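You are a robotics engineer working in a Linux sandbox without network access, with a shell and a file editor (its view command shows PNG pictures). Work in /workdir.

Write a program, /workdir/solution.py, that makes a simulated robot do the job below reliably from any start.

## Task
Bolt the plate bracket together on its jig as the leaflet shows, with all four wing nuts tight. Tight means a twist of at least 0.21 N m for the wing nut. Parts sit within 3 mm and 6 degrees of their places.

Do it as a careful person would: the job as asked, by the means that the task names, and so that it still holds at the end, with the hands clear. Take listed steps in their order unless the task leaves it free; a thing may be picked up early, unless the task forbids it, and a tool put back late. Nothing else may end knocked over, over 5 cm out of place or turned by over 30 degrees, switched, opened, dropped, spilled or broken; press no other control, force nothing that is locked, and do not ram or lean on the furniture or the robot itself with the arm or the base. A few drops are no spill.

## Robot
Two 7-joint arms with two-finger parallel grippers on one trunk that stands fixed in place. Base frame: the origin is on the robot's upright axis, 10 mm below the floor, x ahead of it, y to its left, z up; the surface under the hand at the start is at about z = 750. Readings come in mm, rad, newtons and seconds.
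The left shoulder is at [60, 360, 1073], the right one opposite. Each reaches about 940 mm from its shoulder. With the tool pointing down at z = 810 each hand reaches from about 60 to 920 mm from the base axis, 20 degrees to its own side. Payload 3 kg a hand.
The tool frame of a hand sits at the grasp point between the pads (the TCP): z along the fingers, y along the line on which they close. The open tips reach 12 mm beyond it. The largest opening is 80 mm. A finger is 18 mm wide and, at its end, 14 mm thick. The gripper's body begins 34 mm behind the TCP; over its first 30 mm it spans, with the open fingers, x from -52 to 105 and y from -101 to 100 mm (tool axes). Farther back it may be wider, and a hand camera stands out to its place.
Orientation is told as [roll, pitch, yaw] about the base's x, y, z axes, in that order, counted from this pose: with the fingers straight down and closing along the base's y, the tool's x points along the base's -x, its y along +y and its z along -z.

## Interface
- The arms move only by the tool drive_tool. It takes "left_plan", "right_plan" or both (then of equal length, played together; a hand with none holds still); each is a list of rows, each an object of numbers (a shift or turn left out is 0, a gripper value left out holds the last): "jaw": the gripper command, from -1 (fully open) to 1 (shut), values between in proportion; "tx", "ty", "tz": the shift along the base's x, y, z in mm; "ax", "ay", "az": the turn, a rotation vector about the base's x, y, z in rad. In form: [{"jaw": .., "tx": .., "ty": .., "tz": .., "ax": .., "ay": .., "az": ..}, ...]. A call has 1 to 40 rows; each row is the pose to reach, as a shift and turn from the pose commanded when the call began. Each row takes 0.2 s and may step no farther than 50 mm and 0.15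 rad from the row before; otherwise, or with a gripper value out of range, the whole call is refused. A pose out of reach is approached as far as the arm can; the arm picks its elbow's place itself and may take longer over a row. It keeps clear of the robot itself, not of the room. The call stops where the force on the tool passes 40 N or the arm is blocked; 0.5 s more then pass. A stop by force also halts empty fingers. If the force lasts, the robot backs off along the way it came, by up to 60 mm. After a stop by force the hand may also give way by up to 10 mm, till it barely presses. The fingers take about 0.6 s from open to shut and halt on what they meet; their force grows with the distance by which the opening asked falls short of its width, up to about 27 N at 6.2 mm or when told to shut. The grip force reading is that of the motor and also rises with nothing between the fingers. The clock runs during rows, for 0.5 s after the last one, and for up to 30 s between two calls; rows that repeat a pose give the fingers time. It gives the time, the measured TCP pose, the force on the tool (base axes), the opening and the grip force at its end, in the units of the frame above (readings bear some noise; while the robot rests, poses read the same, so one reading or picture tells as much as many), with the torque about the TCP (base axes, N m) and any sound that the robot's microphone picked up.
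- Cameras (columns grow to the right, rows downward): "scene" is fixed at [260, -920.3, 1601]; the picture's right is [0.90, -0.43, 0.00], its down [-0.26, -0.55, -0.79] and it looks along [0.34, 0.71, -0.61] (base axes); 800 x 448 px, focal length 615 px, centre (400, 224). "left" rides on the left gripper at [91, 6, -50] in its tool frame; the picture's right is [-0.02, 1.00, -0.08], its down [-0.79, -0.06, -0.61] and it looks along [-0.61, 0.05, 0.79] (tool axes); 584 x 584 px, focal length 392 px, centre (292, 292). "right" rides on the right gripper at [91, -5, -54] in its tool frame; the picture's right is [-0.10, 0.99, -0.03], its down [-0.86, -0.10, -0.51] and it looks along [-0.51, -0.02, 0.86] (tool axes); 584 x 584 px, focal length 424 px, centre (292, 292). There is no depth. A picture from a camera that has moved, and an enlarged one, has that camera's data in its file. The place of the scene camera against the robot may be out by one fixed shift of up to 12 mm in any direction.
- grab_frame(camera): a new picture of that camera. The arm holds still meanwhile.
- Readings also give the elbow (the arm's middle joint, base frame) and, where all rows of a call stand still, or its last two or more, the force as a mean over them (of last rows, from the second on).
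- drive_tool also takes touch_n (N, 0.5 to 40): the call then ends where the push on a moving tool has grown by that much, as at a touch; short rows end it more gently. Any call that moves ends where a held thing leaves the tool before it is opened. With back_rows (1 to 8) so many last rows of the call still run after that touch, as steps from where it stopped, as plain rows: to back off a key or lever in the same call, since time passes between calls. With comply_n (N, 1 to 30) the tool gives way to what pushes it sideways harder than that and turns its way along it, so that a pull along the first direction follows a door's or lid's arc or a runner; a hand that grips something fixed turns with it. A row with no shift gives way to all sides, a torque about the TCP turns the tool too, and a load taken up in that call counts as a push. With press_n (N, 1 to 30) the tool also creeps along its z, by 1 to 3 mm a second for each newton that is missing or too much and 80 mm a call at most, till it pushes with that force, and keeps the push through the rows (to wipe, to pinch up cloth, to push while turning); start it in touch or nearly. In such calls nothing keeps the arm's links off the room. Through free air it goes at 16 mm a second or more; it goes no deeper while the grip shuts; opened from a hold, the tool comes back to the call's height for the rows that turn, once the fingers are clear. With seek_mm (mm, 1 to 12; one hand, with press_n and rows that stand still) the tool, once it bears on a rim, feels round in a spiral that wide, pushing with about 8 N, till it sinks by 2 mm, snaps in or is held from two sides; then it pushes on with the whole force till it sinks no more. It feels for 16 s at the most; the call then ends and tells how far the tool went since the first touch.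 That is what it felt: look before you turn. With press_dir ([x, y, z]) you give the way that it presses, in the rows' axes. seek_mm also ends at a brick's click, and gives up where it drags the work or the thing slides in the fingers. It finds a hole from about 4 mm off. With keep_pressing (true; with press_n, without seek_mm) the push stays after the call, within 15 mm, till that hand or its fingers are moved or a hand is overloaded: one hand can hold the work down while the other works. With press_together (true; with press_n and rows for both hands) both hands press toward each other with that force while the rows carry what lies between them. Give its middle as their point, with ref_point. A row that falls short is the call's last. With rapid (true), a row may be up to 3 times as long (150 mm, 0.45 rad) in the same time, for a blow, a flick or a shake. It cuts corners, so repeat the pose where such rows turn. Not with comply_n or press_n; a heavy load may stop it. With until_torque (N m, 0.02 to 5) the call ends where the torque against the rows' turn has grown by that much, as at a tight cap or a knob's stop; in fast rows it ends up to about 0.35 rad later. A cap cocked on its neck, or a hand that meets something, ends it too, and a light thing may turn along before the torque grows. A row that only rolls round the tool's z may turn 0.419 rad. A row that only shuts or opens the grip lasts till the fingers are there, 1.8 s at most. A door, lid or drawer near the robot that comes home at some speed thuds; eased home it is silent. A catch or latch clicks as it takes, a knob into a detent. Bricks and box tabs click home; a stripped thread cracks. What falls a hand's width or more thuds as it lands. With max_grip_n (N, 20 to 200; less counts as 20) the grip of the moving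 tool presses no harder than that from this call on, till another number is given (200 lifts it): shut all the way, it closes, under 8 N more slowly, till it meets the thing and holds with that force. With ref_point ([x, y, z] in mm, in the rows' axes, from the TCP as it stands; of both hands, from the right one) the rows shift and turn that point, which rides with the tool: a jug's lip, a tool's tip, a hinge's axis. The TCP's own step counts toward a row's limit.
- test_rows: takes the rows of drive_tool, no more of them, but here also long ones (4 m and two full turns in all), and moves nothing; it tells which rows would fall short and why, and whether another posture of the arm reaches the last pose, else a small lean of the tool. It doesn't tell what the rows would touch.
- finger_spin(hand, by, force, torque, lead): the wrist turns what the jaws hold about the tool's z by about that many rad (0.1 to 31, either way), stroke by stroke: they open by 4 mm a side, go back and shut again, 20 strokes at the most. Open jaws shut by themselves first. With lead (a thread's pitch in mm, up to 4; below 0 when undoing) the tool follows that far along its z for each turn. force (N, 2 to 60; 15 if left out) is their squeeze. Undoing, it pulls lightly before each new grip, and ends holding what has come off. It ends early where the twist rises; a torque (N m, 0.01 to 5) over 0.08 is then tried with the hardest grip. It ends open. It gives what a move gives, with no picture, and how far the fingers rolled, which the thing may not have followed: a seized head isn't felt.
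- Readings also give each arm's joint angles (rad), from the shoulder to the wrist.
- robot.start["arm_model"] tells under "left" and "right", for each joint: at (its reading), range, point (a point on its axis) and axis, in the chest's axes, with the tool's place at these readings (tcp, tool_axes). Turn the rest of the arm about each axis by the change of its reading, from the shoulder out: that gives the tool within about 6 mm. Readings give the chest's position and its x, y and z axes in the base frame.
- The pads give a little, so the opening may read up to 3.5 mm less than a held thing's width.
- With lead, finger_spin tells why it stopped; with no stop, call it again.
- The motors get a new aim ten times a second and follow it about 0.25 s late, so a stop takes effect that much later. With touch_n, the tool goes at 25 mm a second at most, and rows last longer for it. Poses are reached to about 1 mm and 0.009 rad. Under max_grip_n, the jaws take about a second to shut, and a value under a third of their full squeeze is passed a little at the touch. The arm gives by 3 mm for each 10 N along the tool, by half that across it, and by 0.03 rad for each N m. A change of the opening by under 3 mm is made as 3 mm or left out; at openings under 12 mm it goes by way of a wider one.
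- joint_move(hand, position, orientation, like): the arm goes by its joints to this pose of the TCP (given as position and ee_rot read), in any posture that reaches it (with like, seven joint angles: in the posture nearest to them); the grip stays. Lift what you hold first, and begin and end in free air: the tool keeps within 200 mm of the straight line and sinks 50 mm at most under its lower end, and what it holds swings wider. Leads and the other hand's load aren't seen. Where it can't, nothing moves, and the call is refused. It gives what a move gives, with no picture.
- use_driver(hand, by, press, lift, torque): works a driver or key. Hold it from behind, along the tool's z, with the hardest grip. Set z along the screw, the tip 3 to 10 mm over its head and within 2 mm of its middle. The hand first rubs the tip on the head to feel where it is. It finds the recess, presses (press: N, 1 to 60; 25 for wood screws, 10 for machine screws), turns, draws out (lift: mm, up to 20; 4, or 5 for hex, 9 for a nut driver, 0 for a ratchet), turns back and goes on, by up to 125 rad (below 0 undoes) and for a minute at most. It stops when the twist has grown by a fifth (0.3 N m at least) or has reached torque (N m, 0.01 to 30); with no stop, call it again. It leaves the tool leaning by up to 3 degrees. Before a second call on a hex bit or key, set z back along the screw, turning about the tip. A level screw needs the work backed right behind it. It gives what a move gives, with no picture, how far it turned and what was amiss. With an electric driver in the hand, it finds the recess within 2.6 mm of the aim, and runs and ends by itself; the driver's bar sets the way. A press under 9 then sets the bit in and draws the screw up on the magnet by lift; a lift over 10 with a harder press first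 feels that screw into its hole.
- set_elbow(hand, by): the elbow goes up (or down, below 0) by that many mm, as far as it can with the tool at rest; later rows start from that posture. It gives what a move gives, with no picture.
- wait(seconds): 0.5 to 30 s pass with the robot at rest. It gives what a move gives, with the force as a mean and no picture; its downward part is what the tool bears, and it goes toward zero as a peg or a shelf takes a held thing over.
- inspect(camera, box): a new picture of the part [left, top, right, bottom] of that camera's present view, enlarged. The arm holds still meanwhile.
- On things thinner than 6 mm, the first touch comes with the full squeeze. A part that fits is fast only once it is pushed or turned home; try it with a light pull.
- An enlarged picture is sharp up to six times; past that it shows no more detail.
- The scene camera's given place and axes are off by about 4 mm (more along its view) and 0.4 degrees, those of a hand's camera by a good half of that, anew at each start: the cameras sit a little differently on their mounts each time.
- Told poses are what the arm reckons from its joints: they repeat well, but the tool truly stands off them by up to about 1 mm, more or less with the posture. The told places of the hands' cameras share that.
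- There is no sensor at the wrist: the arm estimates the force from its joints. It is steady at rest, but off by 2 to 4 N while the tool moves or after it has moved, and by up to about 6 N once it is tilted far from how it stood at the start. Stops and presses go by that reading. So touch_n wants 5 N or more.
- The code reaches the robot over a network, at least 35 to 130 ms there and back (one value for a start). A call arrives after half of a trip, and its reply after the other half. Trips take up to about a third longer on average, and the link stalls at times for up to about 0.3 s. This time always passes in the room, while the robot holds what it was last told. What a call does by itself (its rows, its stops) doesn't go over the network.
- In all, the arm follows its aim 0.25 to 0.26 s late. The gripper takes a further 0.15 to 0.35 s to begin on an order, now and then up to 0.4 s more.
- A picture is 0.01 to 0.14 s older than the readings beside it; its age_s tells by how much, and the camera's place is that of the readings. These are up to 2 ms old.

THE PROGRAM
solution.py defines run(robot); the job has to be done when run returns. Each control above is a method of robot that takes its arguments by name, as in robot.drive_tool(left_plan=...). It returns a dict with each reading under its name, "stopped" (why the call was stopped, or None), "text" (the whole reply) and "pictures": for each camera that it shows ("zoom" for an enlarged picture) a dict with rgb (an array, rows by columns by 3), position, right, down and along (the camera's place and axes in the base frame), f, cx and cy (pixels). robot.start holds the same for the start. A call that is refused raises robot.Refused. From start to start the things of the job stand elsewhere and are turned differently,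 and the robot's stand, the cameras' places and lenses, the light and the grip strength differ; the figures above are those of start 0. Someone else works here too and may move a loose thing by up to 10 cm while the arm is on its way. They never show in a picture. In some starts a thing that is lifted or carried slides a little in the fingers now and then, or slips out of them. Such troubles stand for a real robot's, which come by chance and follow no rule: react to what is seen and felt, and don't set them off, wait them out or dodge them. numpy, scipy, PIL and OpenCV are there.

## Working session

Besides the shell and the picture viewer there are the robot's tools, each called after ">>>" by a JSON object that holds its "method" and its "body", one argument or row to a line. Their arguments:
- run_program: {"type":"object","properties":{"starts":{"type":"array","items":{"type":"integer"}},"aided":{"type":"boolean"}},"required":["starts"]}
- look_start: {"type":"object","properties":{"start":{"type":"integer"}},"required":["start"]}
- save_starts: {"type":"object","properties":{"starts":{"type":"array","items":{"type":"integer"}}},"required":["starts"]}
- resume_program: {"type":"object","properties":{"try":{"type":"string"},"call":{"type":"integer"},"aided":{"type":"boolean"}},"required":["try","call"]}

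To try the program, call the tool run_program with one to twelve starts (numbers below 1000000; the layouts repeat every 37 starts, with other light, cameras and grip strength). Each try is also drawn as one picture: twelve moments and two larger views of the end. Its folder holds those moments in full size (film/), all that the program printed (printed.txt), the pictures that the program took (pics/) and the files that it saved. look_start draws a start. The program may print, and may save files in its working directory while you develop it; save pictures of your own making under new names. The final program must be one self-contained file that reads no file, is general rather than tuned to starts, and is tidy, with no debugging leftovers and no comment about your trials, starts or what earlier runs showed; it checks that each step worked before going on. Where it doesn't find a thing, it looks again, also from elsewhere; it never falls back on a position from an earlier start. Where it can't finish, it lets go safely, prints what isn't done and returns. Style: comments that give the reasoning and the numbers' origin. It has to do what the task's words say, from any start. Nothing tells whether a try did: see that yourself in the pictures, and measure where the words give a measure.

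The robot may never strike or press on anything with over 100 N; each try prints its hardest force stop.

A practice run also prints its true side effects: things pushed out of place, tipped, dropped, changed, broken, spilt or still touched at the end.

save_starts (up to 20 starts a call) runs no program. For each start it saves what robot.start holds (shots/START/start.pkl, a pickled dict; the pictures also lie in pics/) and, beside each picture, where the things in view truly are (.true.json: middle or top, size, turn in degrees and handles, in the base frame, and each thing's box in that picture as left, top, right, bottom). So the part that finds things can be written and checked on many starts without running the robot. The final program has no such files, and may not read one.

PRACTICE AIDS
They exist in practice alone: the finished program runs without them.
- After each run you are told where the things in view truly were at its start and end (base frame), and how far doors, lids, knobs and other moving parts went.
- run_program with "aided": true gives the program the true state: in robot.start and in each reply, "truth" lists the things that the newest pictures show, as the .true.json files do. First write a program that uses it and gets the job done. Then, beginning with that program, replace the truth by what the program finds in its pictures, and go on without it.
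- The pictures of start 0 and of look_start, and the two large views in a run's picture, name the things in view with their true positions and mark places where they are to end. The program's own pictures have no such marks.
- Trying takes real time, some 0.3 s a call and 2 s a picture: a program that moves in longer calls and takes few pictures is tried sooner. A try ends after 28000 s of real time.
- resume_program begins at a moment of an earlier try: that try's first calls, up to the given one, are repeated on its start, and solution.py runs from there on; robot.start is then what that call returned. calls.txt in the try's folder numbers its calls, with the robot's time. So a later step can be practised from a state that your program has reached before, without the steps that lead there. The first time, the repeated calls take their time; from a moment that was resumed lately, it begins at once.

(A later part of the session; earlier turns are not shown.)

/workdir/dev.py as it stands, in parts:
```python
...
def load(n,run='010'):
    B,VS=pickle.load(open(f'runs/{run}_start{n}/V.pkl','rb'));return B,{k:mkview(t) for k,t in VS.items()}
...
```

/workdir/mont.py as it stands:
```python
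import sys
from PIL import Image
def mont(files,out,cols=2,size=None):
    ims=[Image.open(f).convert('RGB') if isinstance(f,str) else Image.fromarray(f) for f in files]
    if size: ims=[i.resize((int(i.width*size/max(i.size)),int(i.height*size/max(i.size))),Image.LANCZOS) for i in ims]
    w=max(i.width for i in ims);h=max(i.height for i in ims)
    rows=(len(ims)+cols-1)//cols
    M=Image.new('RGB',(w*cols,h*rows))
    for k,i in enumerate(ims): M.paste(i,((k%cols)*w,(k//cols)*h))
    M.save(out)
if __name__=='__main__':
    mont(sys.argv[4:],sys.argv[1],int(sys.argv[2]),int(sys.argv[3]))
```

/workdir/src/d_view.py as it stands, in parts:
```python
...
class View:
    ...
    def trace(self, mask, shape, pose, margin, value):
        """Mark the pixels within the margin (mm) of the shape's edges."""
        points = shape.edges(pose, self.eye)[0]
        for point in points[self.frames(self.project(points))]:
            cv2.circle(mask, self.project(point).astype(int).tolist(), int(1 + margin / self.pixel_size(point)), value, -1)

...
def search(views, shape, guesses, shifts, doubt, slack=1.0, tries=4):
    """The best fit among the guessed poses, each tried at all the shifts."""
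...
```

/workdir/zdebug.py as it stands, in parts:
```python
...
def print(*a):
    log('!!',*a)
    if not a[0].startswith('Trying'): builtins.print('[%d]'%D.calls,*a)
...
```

```bash
cd /workdir && for s in 75 81 86 87 90 91; do echo == $s; n=$(tail -1 runs/028_start$s/log.txt | awk '{print $1}'); W=150 ./lg 028 $s $(grep INJECTED runs/028_start$s/log.txt | tail -1 | awk '{print $1}') $n "lower ->\|survey\|choose\|identify ->" | head -14; done
```

```text
== 75
352 . {} F [-0.1, 0.0, -1.2] T [-0.11, 0.06, 0.19] w 0.0 at [-0.3 0.4 91.46] 
352 !! Trying again: the left arm was stopped on its way: INJECTED.
353 check_stack 
357 measure -> left None [0.41]
357 !! Trying again: no plate is where one was seen.
358 check_stack 
360 identify_sheet -> plate [-43.2 29.3 7.08] t26.2 y179.8 0.57
364 measure -> left [-47.4 26.3 16.55] t35.5 y-179.9 [0.92]
364 move -> none
364 move -> none
364 move -> none
364 move -> none
364 !! Trying again: no plate was found that can be taken.
367 identify_sheet -> plate [-44.8 26.6 13.32] t23.6 y0.1 0.67
== 81
328 . {} F [-0.4, -0.8, 0.1] T [0.27, -0.17, -0.05] w 0.0 at [-0.3 0.2 91.56] 
328 !! Trying again: the left arm was stopped on its way: INJECTED.
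329 check_stack 
333 measure -> left None [0.43]
333 !! Trying again: no plate is where one was seen.
334 check_stack 
336 identify_sheet -> plate [-58.7 24.0 8.6 ] t13.4 y179.4 0.84
340 measure -> left [-58.2 23.9 7.5 ] t14.4 y179.7 [0.79]
340 move -> none
340 move -> none
340 move -> none
340 move -> none
340 !! Trying again: no plate was found that can be taken.
343 identify_sheet -> plate [-57.5 22.5 3.73] t7.8 y-0.3 0.73
== 86
256 . {} F [-0.4, 0.3, 0.8] T [-0.13, -0.01, 0.11] w 0.0 at [-8.3 71.2 91.25] 
256 !! Trying again: the left arm was stopped on its way: INJECTED.
257 check_stack 
261 measure -> left [0.2 -89.7 18.4 ] t0.2 y0.1 [0.66]
265 measure -> left [0.3 -30.1 18.28] t0.2 y-1.1 [0.78]
269 measure -> left [0.4 29.9 18.28] t0.1 y-0.6 [0.83]
273 measure -> left [0.4 89.9 18.08] t0.3 y-1.9 [0.76]
275 identify_sheet -> plate [-16.7 154.1 17. ] t1.0 y44.7 0.82
275 move -> none
275 move -> none
279 measure -> left [-17.5 154.4 20.18] t3.5 y44.7 [0.8]
279 move -> fit plate at [-17.5 154.4 19.48] t3.5 y44.7 cost 1.4 grip 1.0 L [-17.5 154.5 29.89] lean0 roll-47
283 . {'touch_n': 8.0} F [0.6, 0.3, 1.1] T [-0.1, -0.1, 0.21] w 63.6 at [-16.8 153.5 30.8 ] ['stopped in row 4 (left hand): the force on the tool chan
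286 . {} F [-0.3, -0.7, 0.3] T [0.05, -0.14, 0.27] w 11.3 at [-18.1 154.9 91.1 ] ['stopped in row 6 (left hand): the held thing left the tool
== 87
387 . {} F [-0.4, 0.3, -0.7] T [0.02, 0.1, -0.21] w 0.0 at [-14.5 116.8 90.5 ] 
387 !! Trying again: the left arm was stopped on its way: INJECTED.
392 identify_sheet -> plate [-3.5 151.4 12.92] t25.7 y54.8 0.88
396 measure -> left [-2.7 152.1 12.98] t26.5 y54.9 [0.78]
396 move -> none
396 move -> none
396 move -> none
396 move -> none
396 !! Trying again: no plate was found that can be taken.
399 identify_sheet -> plate [-2.1 154.3 10.5 ] t27.1 y54.5 0.81
403 measure -> left [-2.9 152.4 13.26] t26.5 y54.9 [0.69]
403 move -> none
403 move -> none
403 move -> none
== 90
218 . {} F [-2.0, 1.8, -0.9] T [-0.55, -0.16, 0.25] w 0.0 at [0.2 0.1 91.03] 
218 !! Trying again: the left arm was stopped on its way: INJECTED.
219 check_stack 
227 measure -> left None [0.43]
227 !! Trying again: no liner is where one was seen.
234 identify_sheet -> liner [-42.4 22.3 20.63] t34.3 y0.2 0.90
238 measure -> left [-41.9 20.4 17.73] t35.2 y0.3 [0.8]
238 move -> none
238 move -> none
238 move -> none
238 move -> none
238 !! Trying again: no liner was found that can be taken.
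239 check_stack 
243 identify_sheet -> liner [-238.9 140.9 49.52] t21.2 y-174.6 0.56
== 91
627 . {} F [-1.4, 1.0, 0.9] T [0.08, 0.0, 0.23] w 0.0 at [-0.0 0.5 90.75] ['stops so far: 1, the hardest at 40 N']
627 !! Trying again: the left arm was stopped on its way: INJECTED.
628 check_stack 
632 measure -> left None [0.46]
632 !! Trying again: no plate is where one was seen.
633 check_stack 
635 identify_sheet -> plate [-60.5 59.2 5.26] t13.1 y-0.8 0.86
639 measure -> left [-60.1 59.1 5.78] t9.8 y-0.8 [0.53]
639 move -> none
639 move -> none
639 move -> none
639 move -> none
639 !! Trying again: no plate was found that can be taken.
642 identify_sheet -> plate [-60.4 58.3 5.42] t12.5 y-0.7 0.84
```

```bash
cd /workdir && python3 mont.py tmp/a.png 4 440 runs/028_start75/d0{355,364}.jpg runs/028_start81/d0{331,340}.jpg runs/028_start87/d0396.jpg runs/028_start90/d0{221,238}.jpg runs/028_start91/d0{630,639}.jpg runs/028_start86/d0279.jpg; W=150 ./lg 028 86 286 400 "lower ->\|survey\|choose\|identify ->\|none" | head -24; ./tr 028 75 345 357; ./tr 028 81 326 333
```

```text
286 . {} F [-0.3, -0.7, 0.3] T [0.05, -0.14, 0.27] w 11.3 at [-18.1 154.9 91.1 ] ['stopped in row 6 (left hand): the held thing left the tool
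286 !! Trying again: the left arm was stopped on its way up: stopped in row 6 (left hand): the held thing left the tool
296 measure -> left None [0.02]
298 identify_sheet -> plate [-18.9 156.4 17.54] t3.6 y44.3 0.75
302 measure -> left [-19.2 155.7 19.78] t3.1 y43.9 [0.82]
302 move -> fit plate at [-19.2 155.7 19.37] t3.1 y43.9 cost 1.3 grip 1.0 L [-19.2 155.7 29.88] lean0 roll-48
308 pick -> w 55.0 hold [0.1 -0.0 11.23]
310 check_hold -> [-0.1 -0.1 -0.36] [-0.1 0.1 -0.27] [0.83]
312 line_up -> part at [0.3 -0.4 59.13] t0.1 y-0.2 [0.83]
316 note_fitted -> plate 5 real 874
316 fit -> ['[0.7 -0.3 21.41] t0.0 y-0.2'] [0.84]
316 move -> fit liner at [-43.5 200.5 13.34] t0.3 y67.2 cost 0.4 grip 0.0 L [-43.6 200.6 23.84] lean0 roll-30
323 measure -> left [-45.6 199.9 13.83] t0.3 y66.7 [0.66]
323 move -> fit liner at [-45.6 199.9 13.83] t0.3 y66.7 cost 0.5 grip 0.0 L [-45.7 200.0 24.33] lean0 roll-30
329 . {} F [-1.0, 0.6, 0.1] T [-0.04, -0.08, -0.01] w 30.8 at [-45.9 199.9 90.36] ['stopped in row 6 (left hand): the held thing left the tool
329 !! Trying again: the left arm was stopped on its way up: stopped in row 6 (left hand): the held thing left the tool
339 measure -> left None [0.03]
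341 identify_sheet -> liner [-46.0 198.6 13.25] t0.2 y66.8 0.80
341 move -> fit liner at [-46.0 198.6 13.25] t0.2 y66.8 cost 0.4 grip 0.0 L [-46.1 198.6 23.75] lean0 roll-30
345 measure -> left [-45.5 199.2 13.74] t0.3 y66.7 [0.88]
345 move -> fit liner at [-45.5 199.2 13.74] t0.3 y66.7 cost 0.5 grip 0.0 L [-45.5 199.2 24.24] lean0 roll-30
351 pick -> w 55.0 hold [-0.1 -0.0 10.72]
353 check_hold -> [0.2 -0.2 0.21] [-0.5 0.0 0.05] [0.86]
355 line_up -> part at [-0.2 -0.9 59.27] t0.2 y-0.4 [0.86]
345 654.2 l at [-38.6 305.6 90.8] r-20 err [-0. -0.2 0.1] [0.1 -0. 0.3] F [0.1 -1. -1.5] 0.15 w 63.6 
347 655.8 l at [-38.5 305.7 34.8] r-20 err [-0.1 -0.3 0. ] [0.1 -0. 0.3] F [1.6 -0.1 -0.5] 0.18 w 63.6 
348 657.3 l at [-38.5 305.6 21.3] r-20 err [-0.1 -0.2 -0.5] [0.1 -0. 0.3] F [1.7 0.6 2. ] 0.25 w 63.6 
349 659.2 l at [-38.5 305.7 21.4] r-20 err [-0.1 -0.3 -0.6] [0.1 -0. -0.1] F [0.1 -0.4 1.9] 0.21 w 55.2 
350 661.2 l at [-38.6 305.7 91.2] r-20 err [-0. -0.3 -0.3] [0.2 -0. -0.1] F [1.1 -1.2 -0.4] 0.11 w 55.2 
352 666.5 l at [-0.3 0.4 91.5] r-78 err [0.3 -0.5 -0.4] [-0.1 -0.1 0.1] F [-0.1 0. -1.2] 0.19 w 0.0 STOP
353 667.5 l at [-0.3 0.5 91.5] r-78 err [0. -0.1 0. ] [0. 0. 0.] F [-0.2 0.1 -1.2] 0.2 w 0.0 
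354 670.2 l at [-2.9 -13.1 249.2] r-88 err [-0. 0.2 0.7] [0.4 0.2 -0.2] F [0.4 1.3 1.2] 0.17 w 70.0 
356 676.4 l at [-50.1 -8.4 249.7] r33 err [0.1 0.4 0.1] [0.2 0.3 -0.1] F [1.5 -1.1 -1.4] 0.13 w 70.0 
326 678.3 l at [-36.9 311. 90.3] r-32 err [0.4 -0.4 0.6] [-0.3 -0.1 -0.2] F [1. -0.8 1.8] 0.09 w 55.3 
328 683.3 l at [-0.4 0.3 91.6] r-77 err [0.3 -0.1 0.1] [0.1 0.1 0. ] F [-0.4 -0.8 0.1] -0.05 w 0.0 STOP
329 684.3 l at [-0.4 0.3 91.6] r-77 err [0. 0. 0.] [0. 0. 0.] F [-0.5 -0.9 0. ] -0.06 w 0.0 
330 687.1 l at [-15.4 62.2 249.5] r-64 err [-0.1 -0.2 0.3] [-0.2 0.2 -0.1] F [-1.2 -2.5 -1. ] -0.03 w 69.6 
332 692.0 l at [-50.5 -7.9 250.1] r32 err [-0.6 0.1 -0.3] [0. -0.2 -0.1] F [0.2 -1.3 -1. ] 0.01 w 69.6 
```

View /workdir/tmp/a.png

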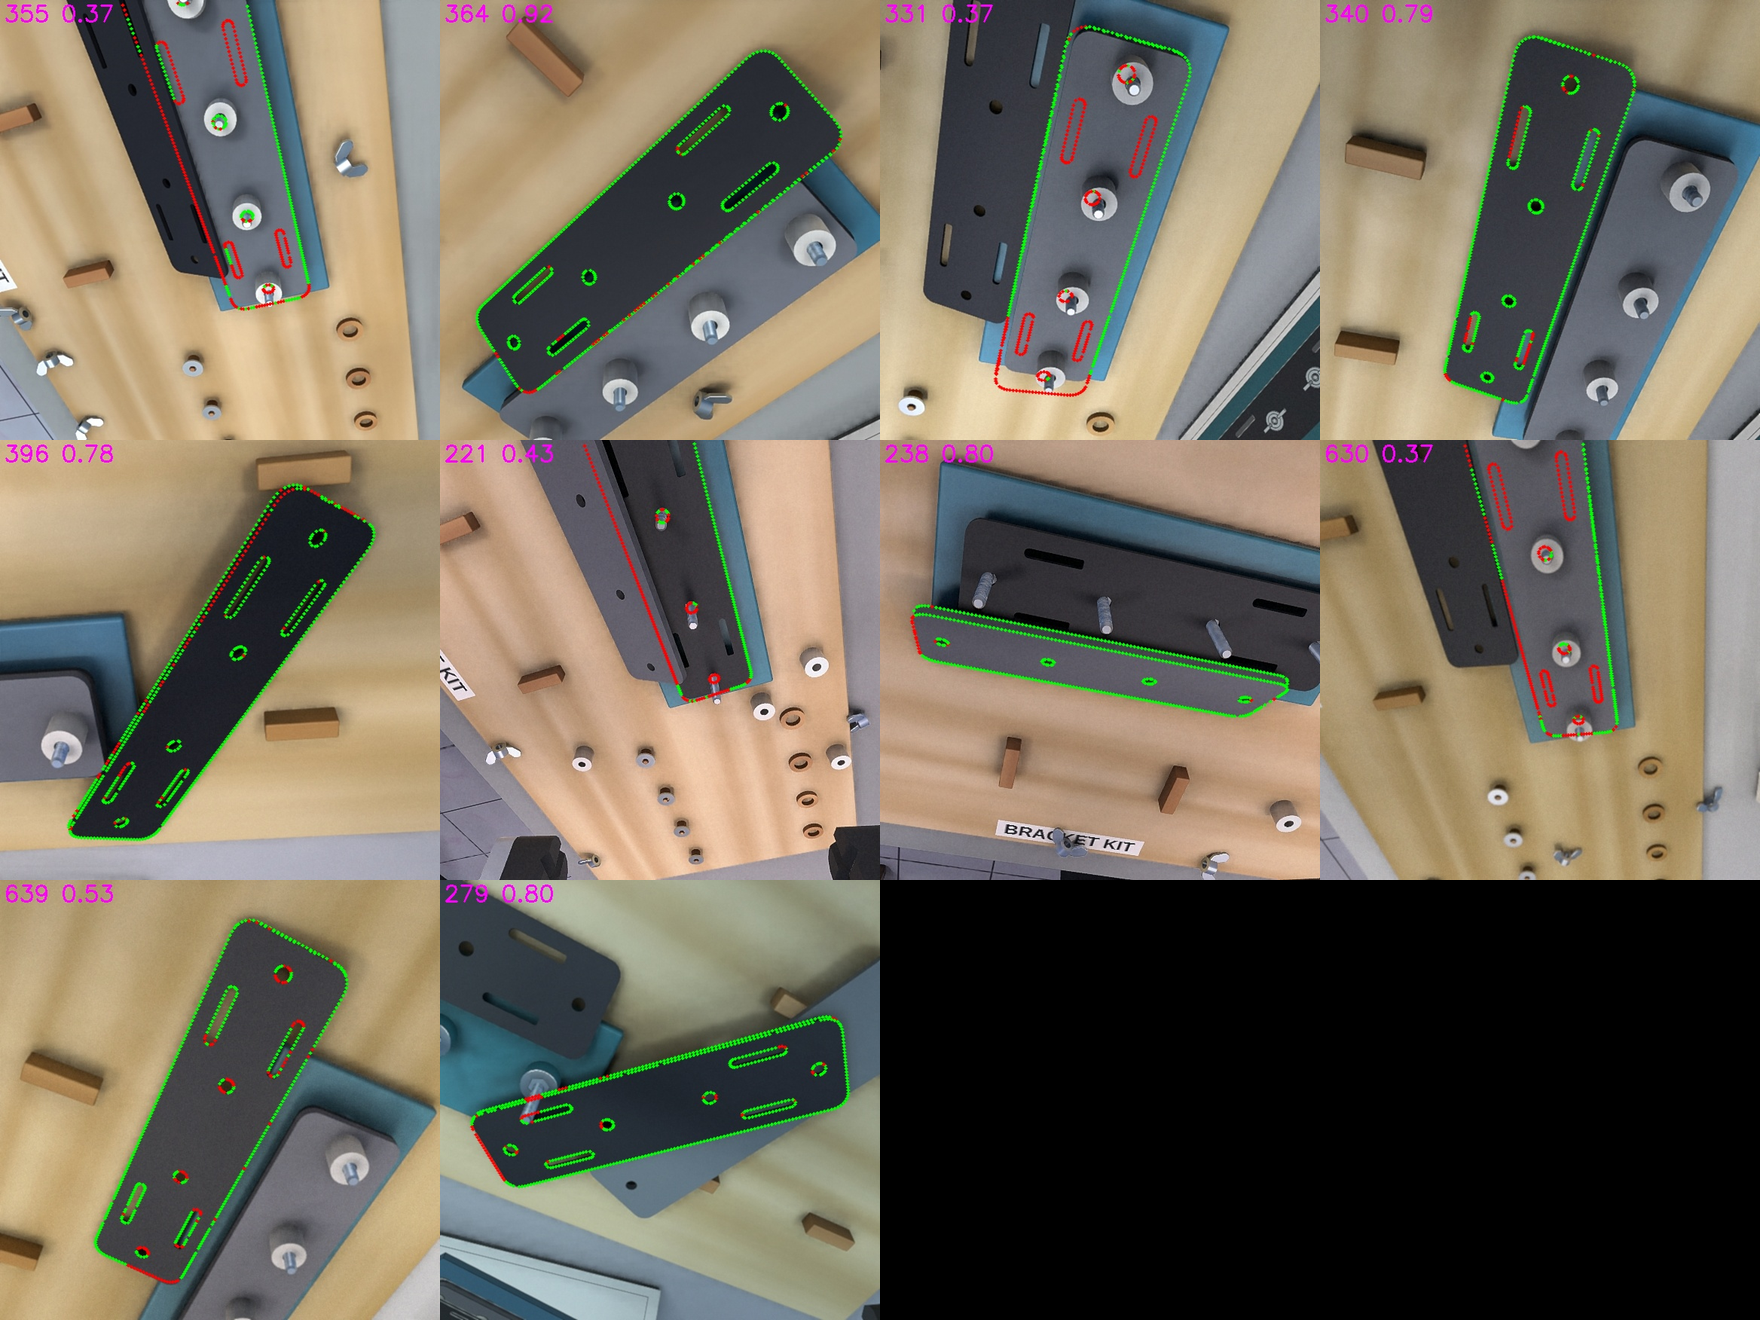

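```bash
cd /workdir && W=170 ./lg 028 82 785 1300 "lower ->\|survey\|choose\|identify ->.*None" | head -70; grep -h "line_up" runs/028_*/log.txt runs/025_*/log.txt | sed -E 's/.*\[([0-9.]+), ([0-9.]+)\].*/\2/' | grep -v line_up | sort -n | head -30 | tr '\n' ' '; grep -h "line_up" runs/028_*/log.txt runs/025_*/log.txt | wc -l
```

```text
787 !! Trying again: the fingers didn't take the wing nut as planned.
792 measure -> left [-233.4 -198.2 -2.89] t79.5 y56.6 [0.82]
792 move -> shift wing nut at [-233.4 -198.2 -2.89] t79.5 y56.6 cost 6.0 grip 1.3 R [-223.6 -198.0 11.2 ] lean0 roll10
798 measure -> right [-233.3 -198.8 -1.55] t78.9 y57.0 [0.8]
798 move -> shift wing nut at [-233.3 -198.8 -1.55] t78.9 y57.0 cost 5.1 grip 0.4 R [-223.6 -198.5 11.2 ] lean0 roll10
802 . {'touch_n': 8.0} F [-0.2, 0.5, 2.2] T [0.01, -0.49, -0.03] w 23.9 at [-223.0 -198.2 12.39] ['stops so far: 1, the hardest at 40 N', 'stopped in row 4 (right hand): 
805 !! Trying again: the fingers didn't take the wing nut as planned.
812 measure -> right [-242.0 -206.2 -2.65] t89.4 y96.4 [0.88]
812 move -> shift wing nut at [-242.0 -206.2 -1.71] t89.4 y96.4 cost 5.8 grip 1.1 L [-233.1 -211.9 11.2 ] lean0 roll-34
817 measure -> left [-242.0 -206.5 -3.4 ] t89.9 y96.0 [0.77]
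817 move -> none
817 !! Trying again: the wing nut can't be taken as it lies.
818 move -> none
818 move -> none
818 !! Trying again: no wing nut was found that can be taken.
823 identify -> [-231.0 -207.1 -0.8 ] wing nut [-241.3 -206.4 -2.35] t89.9 y95.9 [0.85]
823 move -> shift wing nut at [-241.3 -206.4 -1.58] t89.9 y95.9 cost 5.7 grip 1.0 L [-232.4 -212.2 11.2 ] lean0 roll-35
828 measure -> left [-242.1 -206.6 -3.26] t90.4 y97.0 [0.74]
828 move -> shift wing nut at [-242.1 -206.6 -1.46] t90.4 y97.0 cost 5.7 grip 1.0 L [-233.2 -212.2 11.2 ] lean0 roll-34
834 !! Trying again: the fingers didn't take the wing nut as planned.
839 measure -> left [-241.2 -207.3 -3.13] t90.0 y70.1 [0.76]
844 identify -> [-231.3 -210.5 -0.83] wing nut [-238.7 -211.3 6.73] t90.2 y71.1 [0.82]
844 move -> stand up wing nut at [-238.7 -211.3 6.61] t90.2 y71.1 cost 3.1 grip 0.6 L [-223.8 -216.4 11.2 ] lean0 roll-150
849 measure -> left [-241.3 -207.5 -2.93] t90.6 y70.3 [0.86]
849 !! Trying again: no wing nut is where one was seen.
854 identify -> [-234.9 -210.5 -0.75] wing nut [-242.1 -209.3 4.96] t91.7 y70.4 [0.78]
854 move -> stand up wing nut at [-242.1 -209.3 6.68] t91.7 y70.4 cost 3.4 grip 0.7 L [-227.2 -214.7 11.2 ] lean0 roll-151
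859 measure -> left [-241.4 -207.2 -2.71] t91.4 y70.0 [0.77]
859 !! Trying again: no wing nut is where one was seen.
865 identify -> [-238.8 -209.7 -0.87] wing nut [-242.5 -207.0 3.73] t89.6 y71.0 [0.82]
865 move -> stand up wing nut at [-242.5 -207.0 5.28] t89.6 y71.0 cost 3.1 grip 0.7 L [-227.6 -212.2 11.2 ] lean0 roll-150
870 measure -> left [-241.2 -207.1 -2.38] t91.3 y69.8 [0.7]
870 !! Trying again: no wing nut is where one was seen.
875 identify -> [-230.1 -210.2 -0.83] wing nut [-238.5 -211.2 6.67] t90.3 y71.0 [0.8]
875 move -> stand up wing nut at [-238.5 -211.2 6.63] t90.3 y71.0 cost 3.1 grip 0.6 L [-223.6 -216.3 11.2 ] lean0 roll-150
880 measure -> left [-241.4 -207.4 -3.11] t90.3 y70.4 [0.86]
880 !! Trying again: no wing nut is where one was seen.
886 identify -> [-231.8 -210.4 -0.83] wing nut [-238.6 -211.4 6.59] t90.3 y71.0 [0.84]
886 move -> stand up wing nut at [-238.6 -211.4 6.63] t90.3 y71.0 cost 3.1 grip 0.6 L [-223.6 -216.6 11.2 ] lean0 roll-150
891 measure -> left [-241.3 -207.2 -2.6 ] t90.6 y70.3 [0.85]
891 !! Trying again: no wing nut is where one was seen.
896 identify -> [-230.5 -210.0 -1.02] wing nut [-240.6 -211.6 6.68] t90.3 y70.7 [0.81]
896 move -> stand up wing nut at [-240.6 -211.6 6.68] t90.3 y70.7 cost 3.1 grip 0.6 L [-225.7 -216.8 11.2 ] lean0 roll-151
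901 measure -> left [-241.3 -207.4 -2.74] t91.0 y70.3 [0.83]
901 !! Trying again: no wing nut is where one was seen.
907 identify -> [-239.3 -209.7 -0.87] wing nut [-242.8 -206.8 4.17] t89.7 y70.8 [0.82]
907 move -> stand up wing nut at [-242.8 -206.8 5.44] t89.7 y70.8 cost 3.1 grip 0.8 L [-227.9 -212.0 11.2 ] lean0 roll-151
912 measure -> left [-241.5 -207.3 -2.93] t90.7 y70.2 [0.82]
912 move -> none
912 !! Trying again: the wing nut can't be taken as it lies.
913 move -> none
913 move -> none
913 !! Trying again: no wing nut was found that can be taken.
918 identify -> [-232.4 -210.3 -0.83] wing nut [-238.7 -211.2 6.67] t90.3 y71.1 [0.82]
918 move -> stand up wing nut at [-238.7 -211.2 6.63] t90.3 y71.1 cost 3.1 grip 0.6 L [-223.7 -216.4 11.2 ] lean0 roll-150
923 measure -> left [-241.4 -207.2 -2.75] t91.3 y70.0 [0.74]
923 !! Trying again: no wing nut is where one was seen.
923 !! Not finished: too many tries have failed. Parts still to fit: {'wing nut': 1}. Wing nuts tight: 0 of 4.
926 !! fitted 18 real 2786
0.0 0.44 0.5 0.52 0.53 0.53 0.56 0.56 0.56 0.57 0.58 0.58 0.58 0.58 0.58 0.58 0.59 0.59 0.59 0.59 0.59 0.59 0.59 0.6 0.6 0.6 0.6 0.6 0.6 0.61 294
```

```bash
cd /workdir && cat > tmp/f.py <<'E'
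import re,glob,numpy as np
rows=[]
for f in glob.glob('runs/028_*/trace.txt')+glob.glob('runs/025_*/trace.txt'):
    L=[]
    for l in open(f):
        b=[np.array(x.split(),float) for x in re.findall(r'\[([^\]]*)\]',l)]
        L.append((int(l.split()[0]),b[0],b[1],b[2],b[4],float(re.search(r' w ([\d.]+)',l).group(1))))
    for i in range(4,len(L)-1):
        if L[i][5]<L[i-1][5]-3 and abs(L[i][2]).max()==0 and L[i+1][2][2]>15 and L[i+1][5]>1:
            j=i-1
            while j>0 and L[j][1][2]<L[i][1][2]+8: j-=1
            rows.append((L[i+1][4][2],L[i+1][4][2]-L[j][4][2],np.linalg.norm((L[i][1]-L[i-1][1])[:2]),np.linalg.norm((L[i][4]-L[j][4])[:2]),f,L[i][0]))
A=np.array([r[:4] for r in rows]);print(len(A));np.set_printoptions(precision=1,suppress=True)
print(np.percentile(A,[0,1,5,50,95,99,100],axis=0).T)
for r in rows:
    if r[1]<-5 or r[2]>1.1 or r[3]>4.5: print(np.array(r[:4]),r[4:])
E
python3 tmp/f.py; cat shots/0/*scene*.true.json 2>/dev/null | python3 -c "import sys,json;d=json.load(sys.stdin);print([e.get('name') for e in (d if isinstance(d,list) else d.get('things',[]))])" || ls shots/0
```

```text
479
[[-4.3 -3.4 -2.6 -0.2  1.8  2.5  3.9]
 [-5.4 -4.  -2.7 -0.7  1.2  1.8  2.4]
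 [ 0.   0.   0.   0.1  0.5  0.9  1.9]
 [ 0.1  0.1  0.3  1.1  2.7  3.5  5.6]]
[ 0.4 -0.2  1.4  0.2] ('runs/028_start81/trace.txt', 88)
[-0.4 -0.8  1.5  1.4] ('runs/028_start91/trace.txt', 210)
[ 0.4 -0.1  1.3  5.6] ('runs/028_start88/trace.txt', 857)
[-4.1 -5.4  0.1  0.6] ('runs/028_start88/trace.txt', 907)
[-1.6  0.2  0.4  4.6] ('runs/025_start44/trace.txt', 459)
[-1.1 -2.   1.9  3.4] ('runs/025_start37/trace.txt', 498)
pics
start.pklTraceback (most recent call last):
  File "<string>", line 1, in <module>
    import sys,json;d=json.load(sys.stdin);print([e.get('name') for e in (d if isinstance(d,list) else d.get('things',[]))])
                      ~~~~~~~~~^^^^^^^^^^^
    return loads(fp.read(),
        cls=cls, object_hook=object_hook,
        parse_float=parse_float, parse_int=parse_int,
        parse_constant=parse_constant, object_pairs_hook=object_pairs_hook, **kw)
    return _default_decoder.decode(s)
           ~~~~~~~~~~~~~~~~~~~~~~~^^^
    obj, end = self.raw_decode(s, idx=_w(s, 0).end())
               ~~~~~~~~~~~~~~~^^^^^^^^^^^^^^^^^^^^^^^
    raise JSONDecodeError("Expecting value", s, err.value) from None
json.decoder.JSONDecodeError: Expecting value: line 1 column 1 (char 0)
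```

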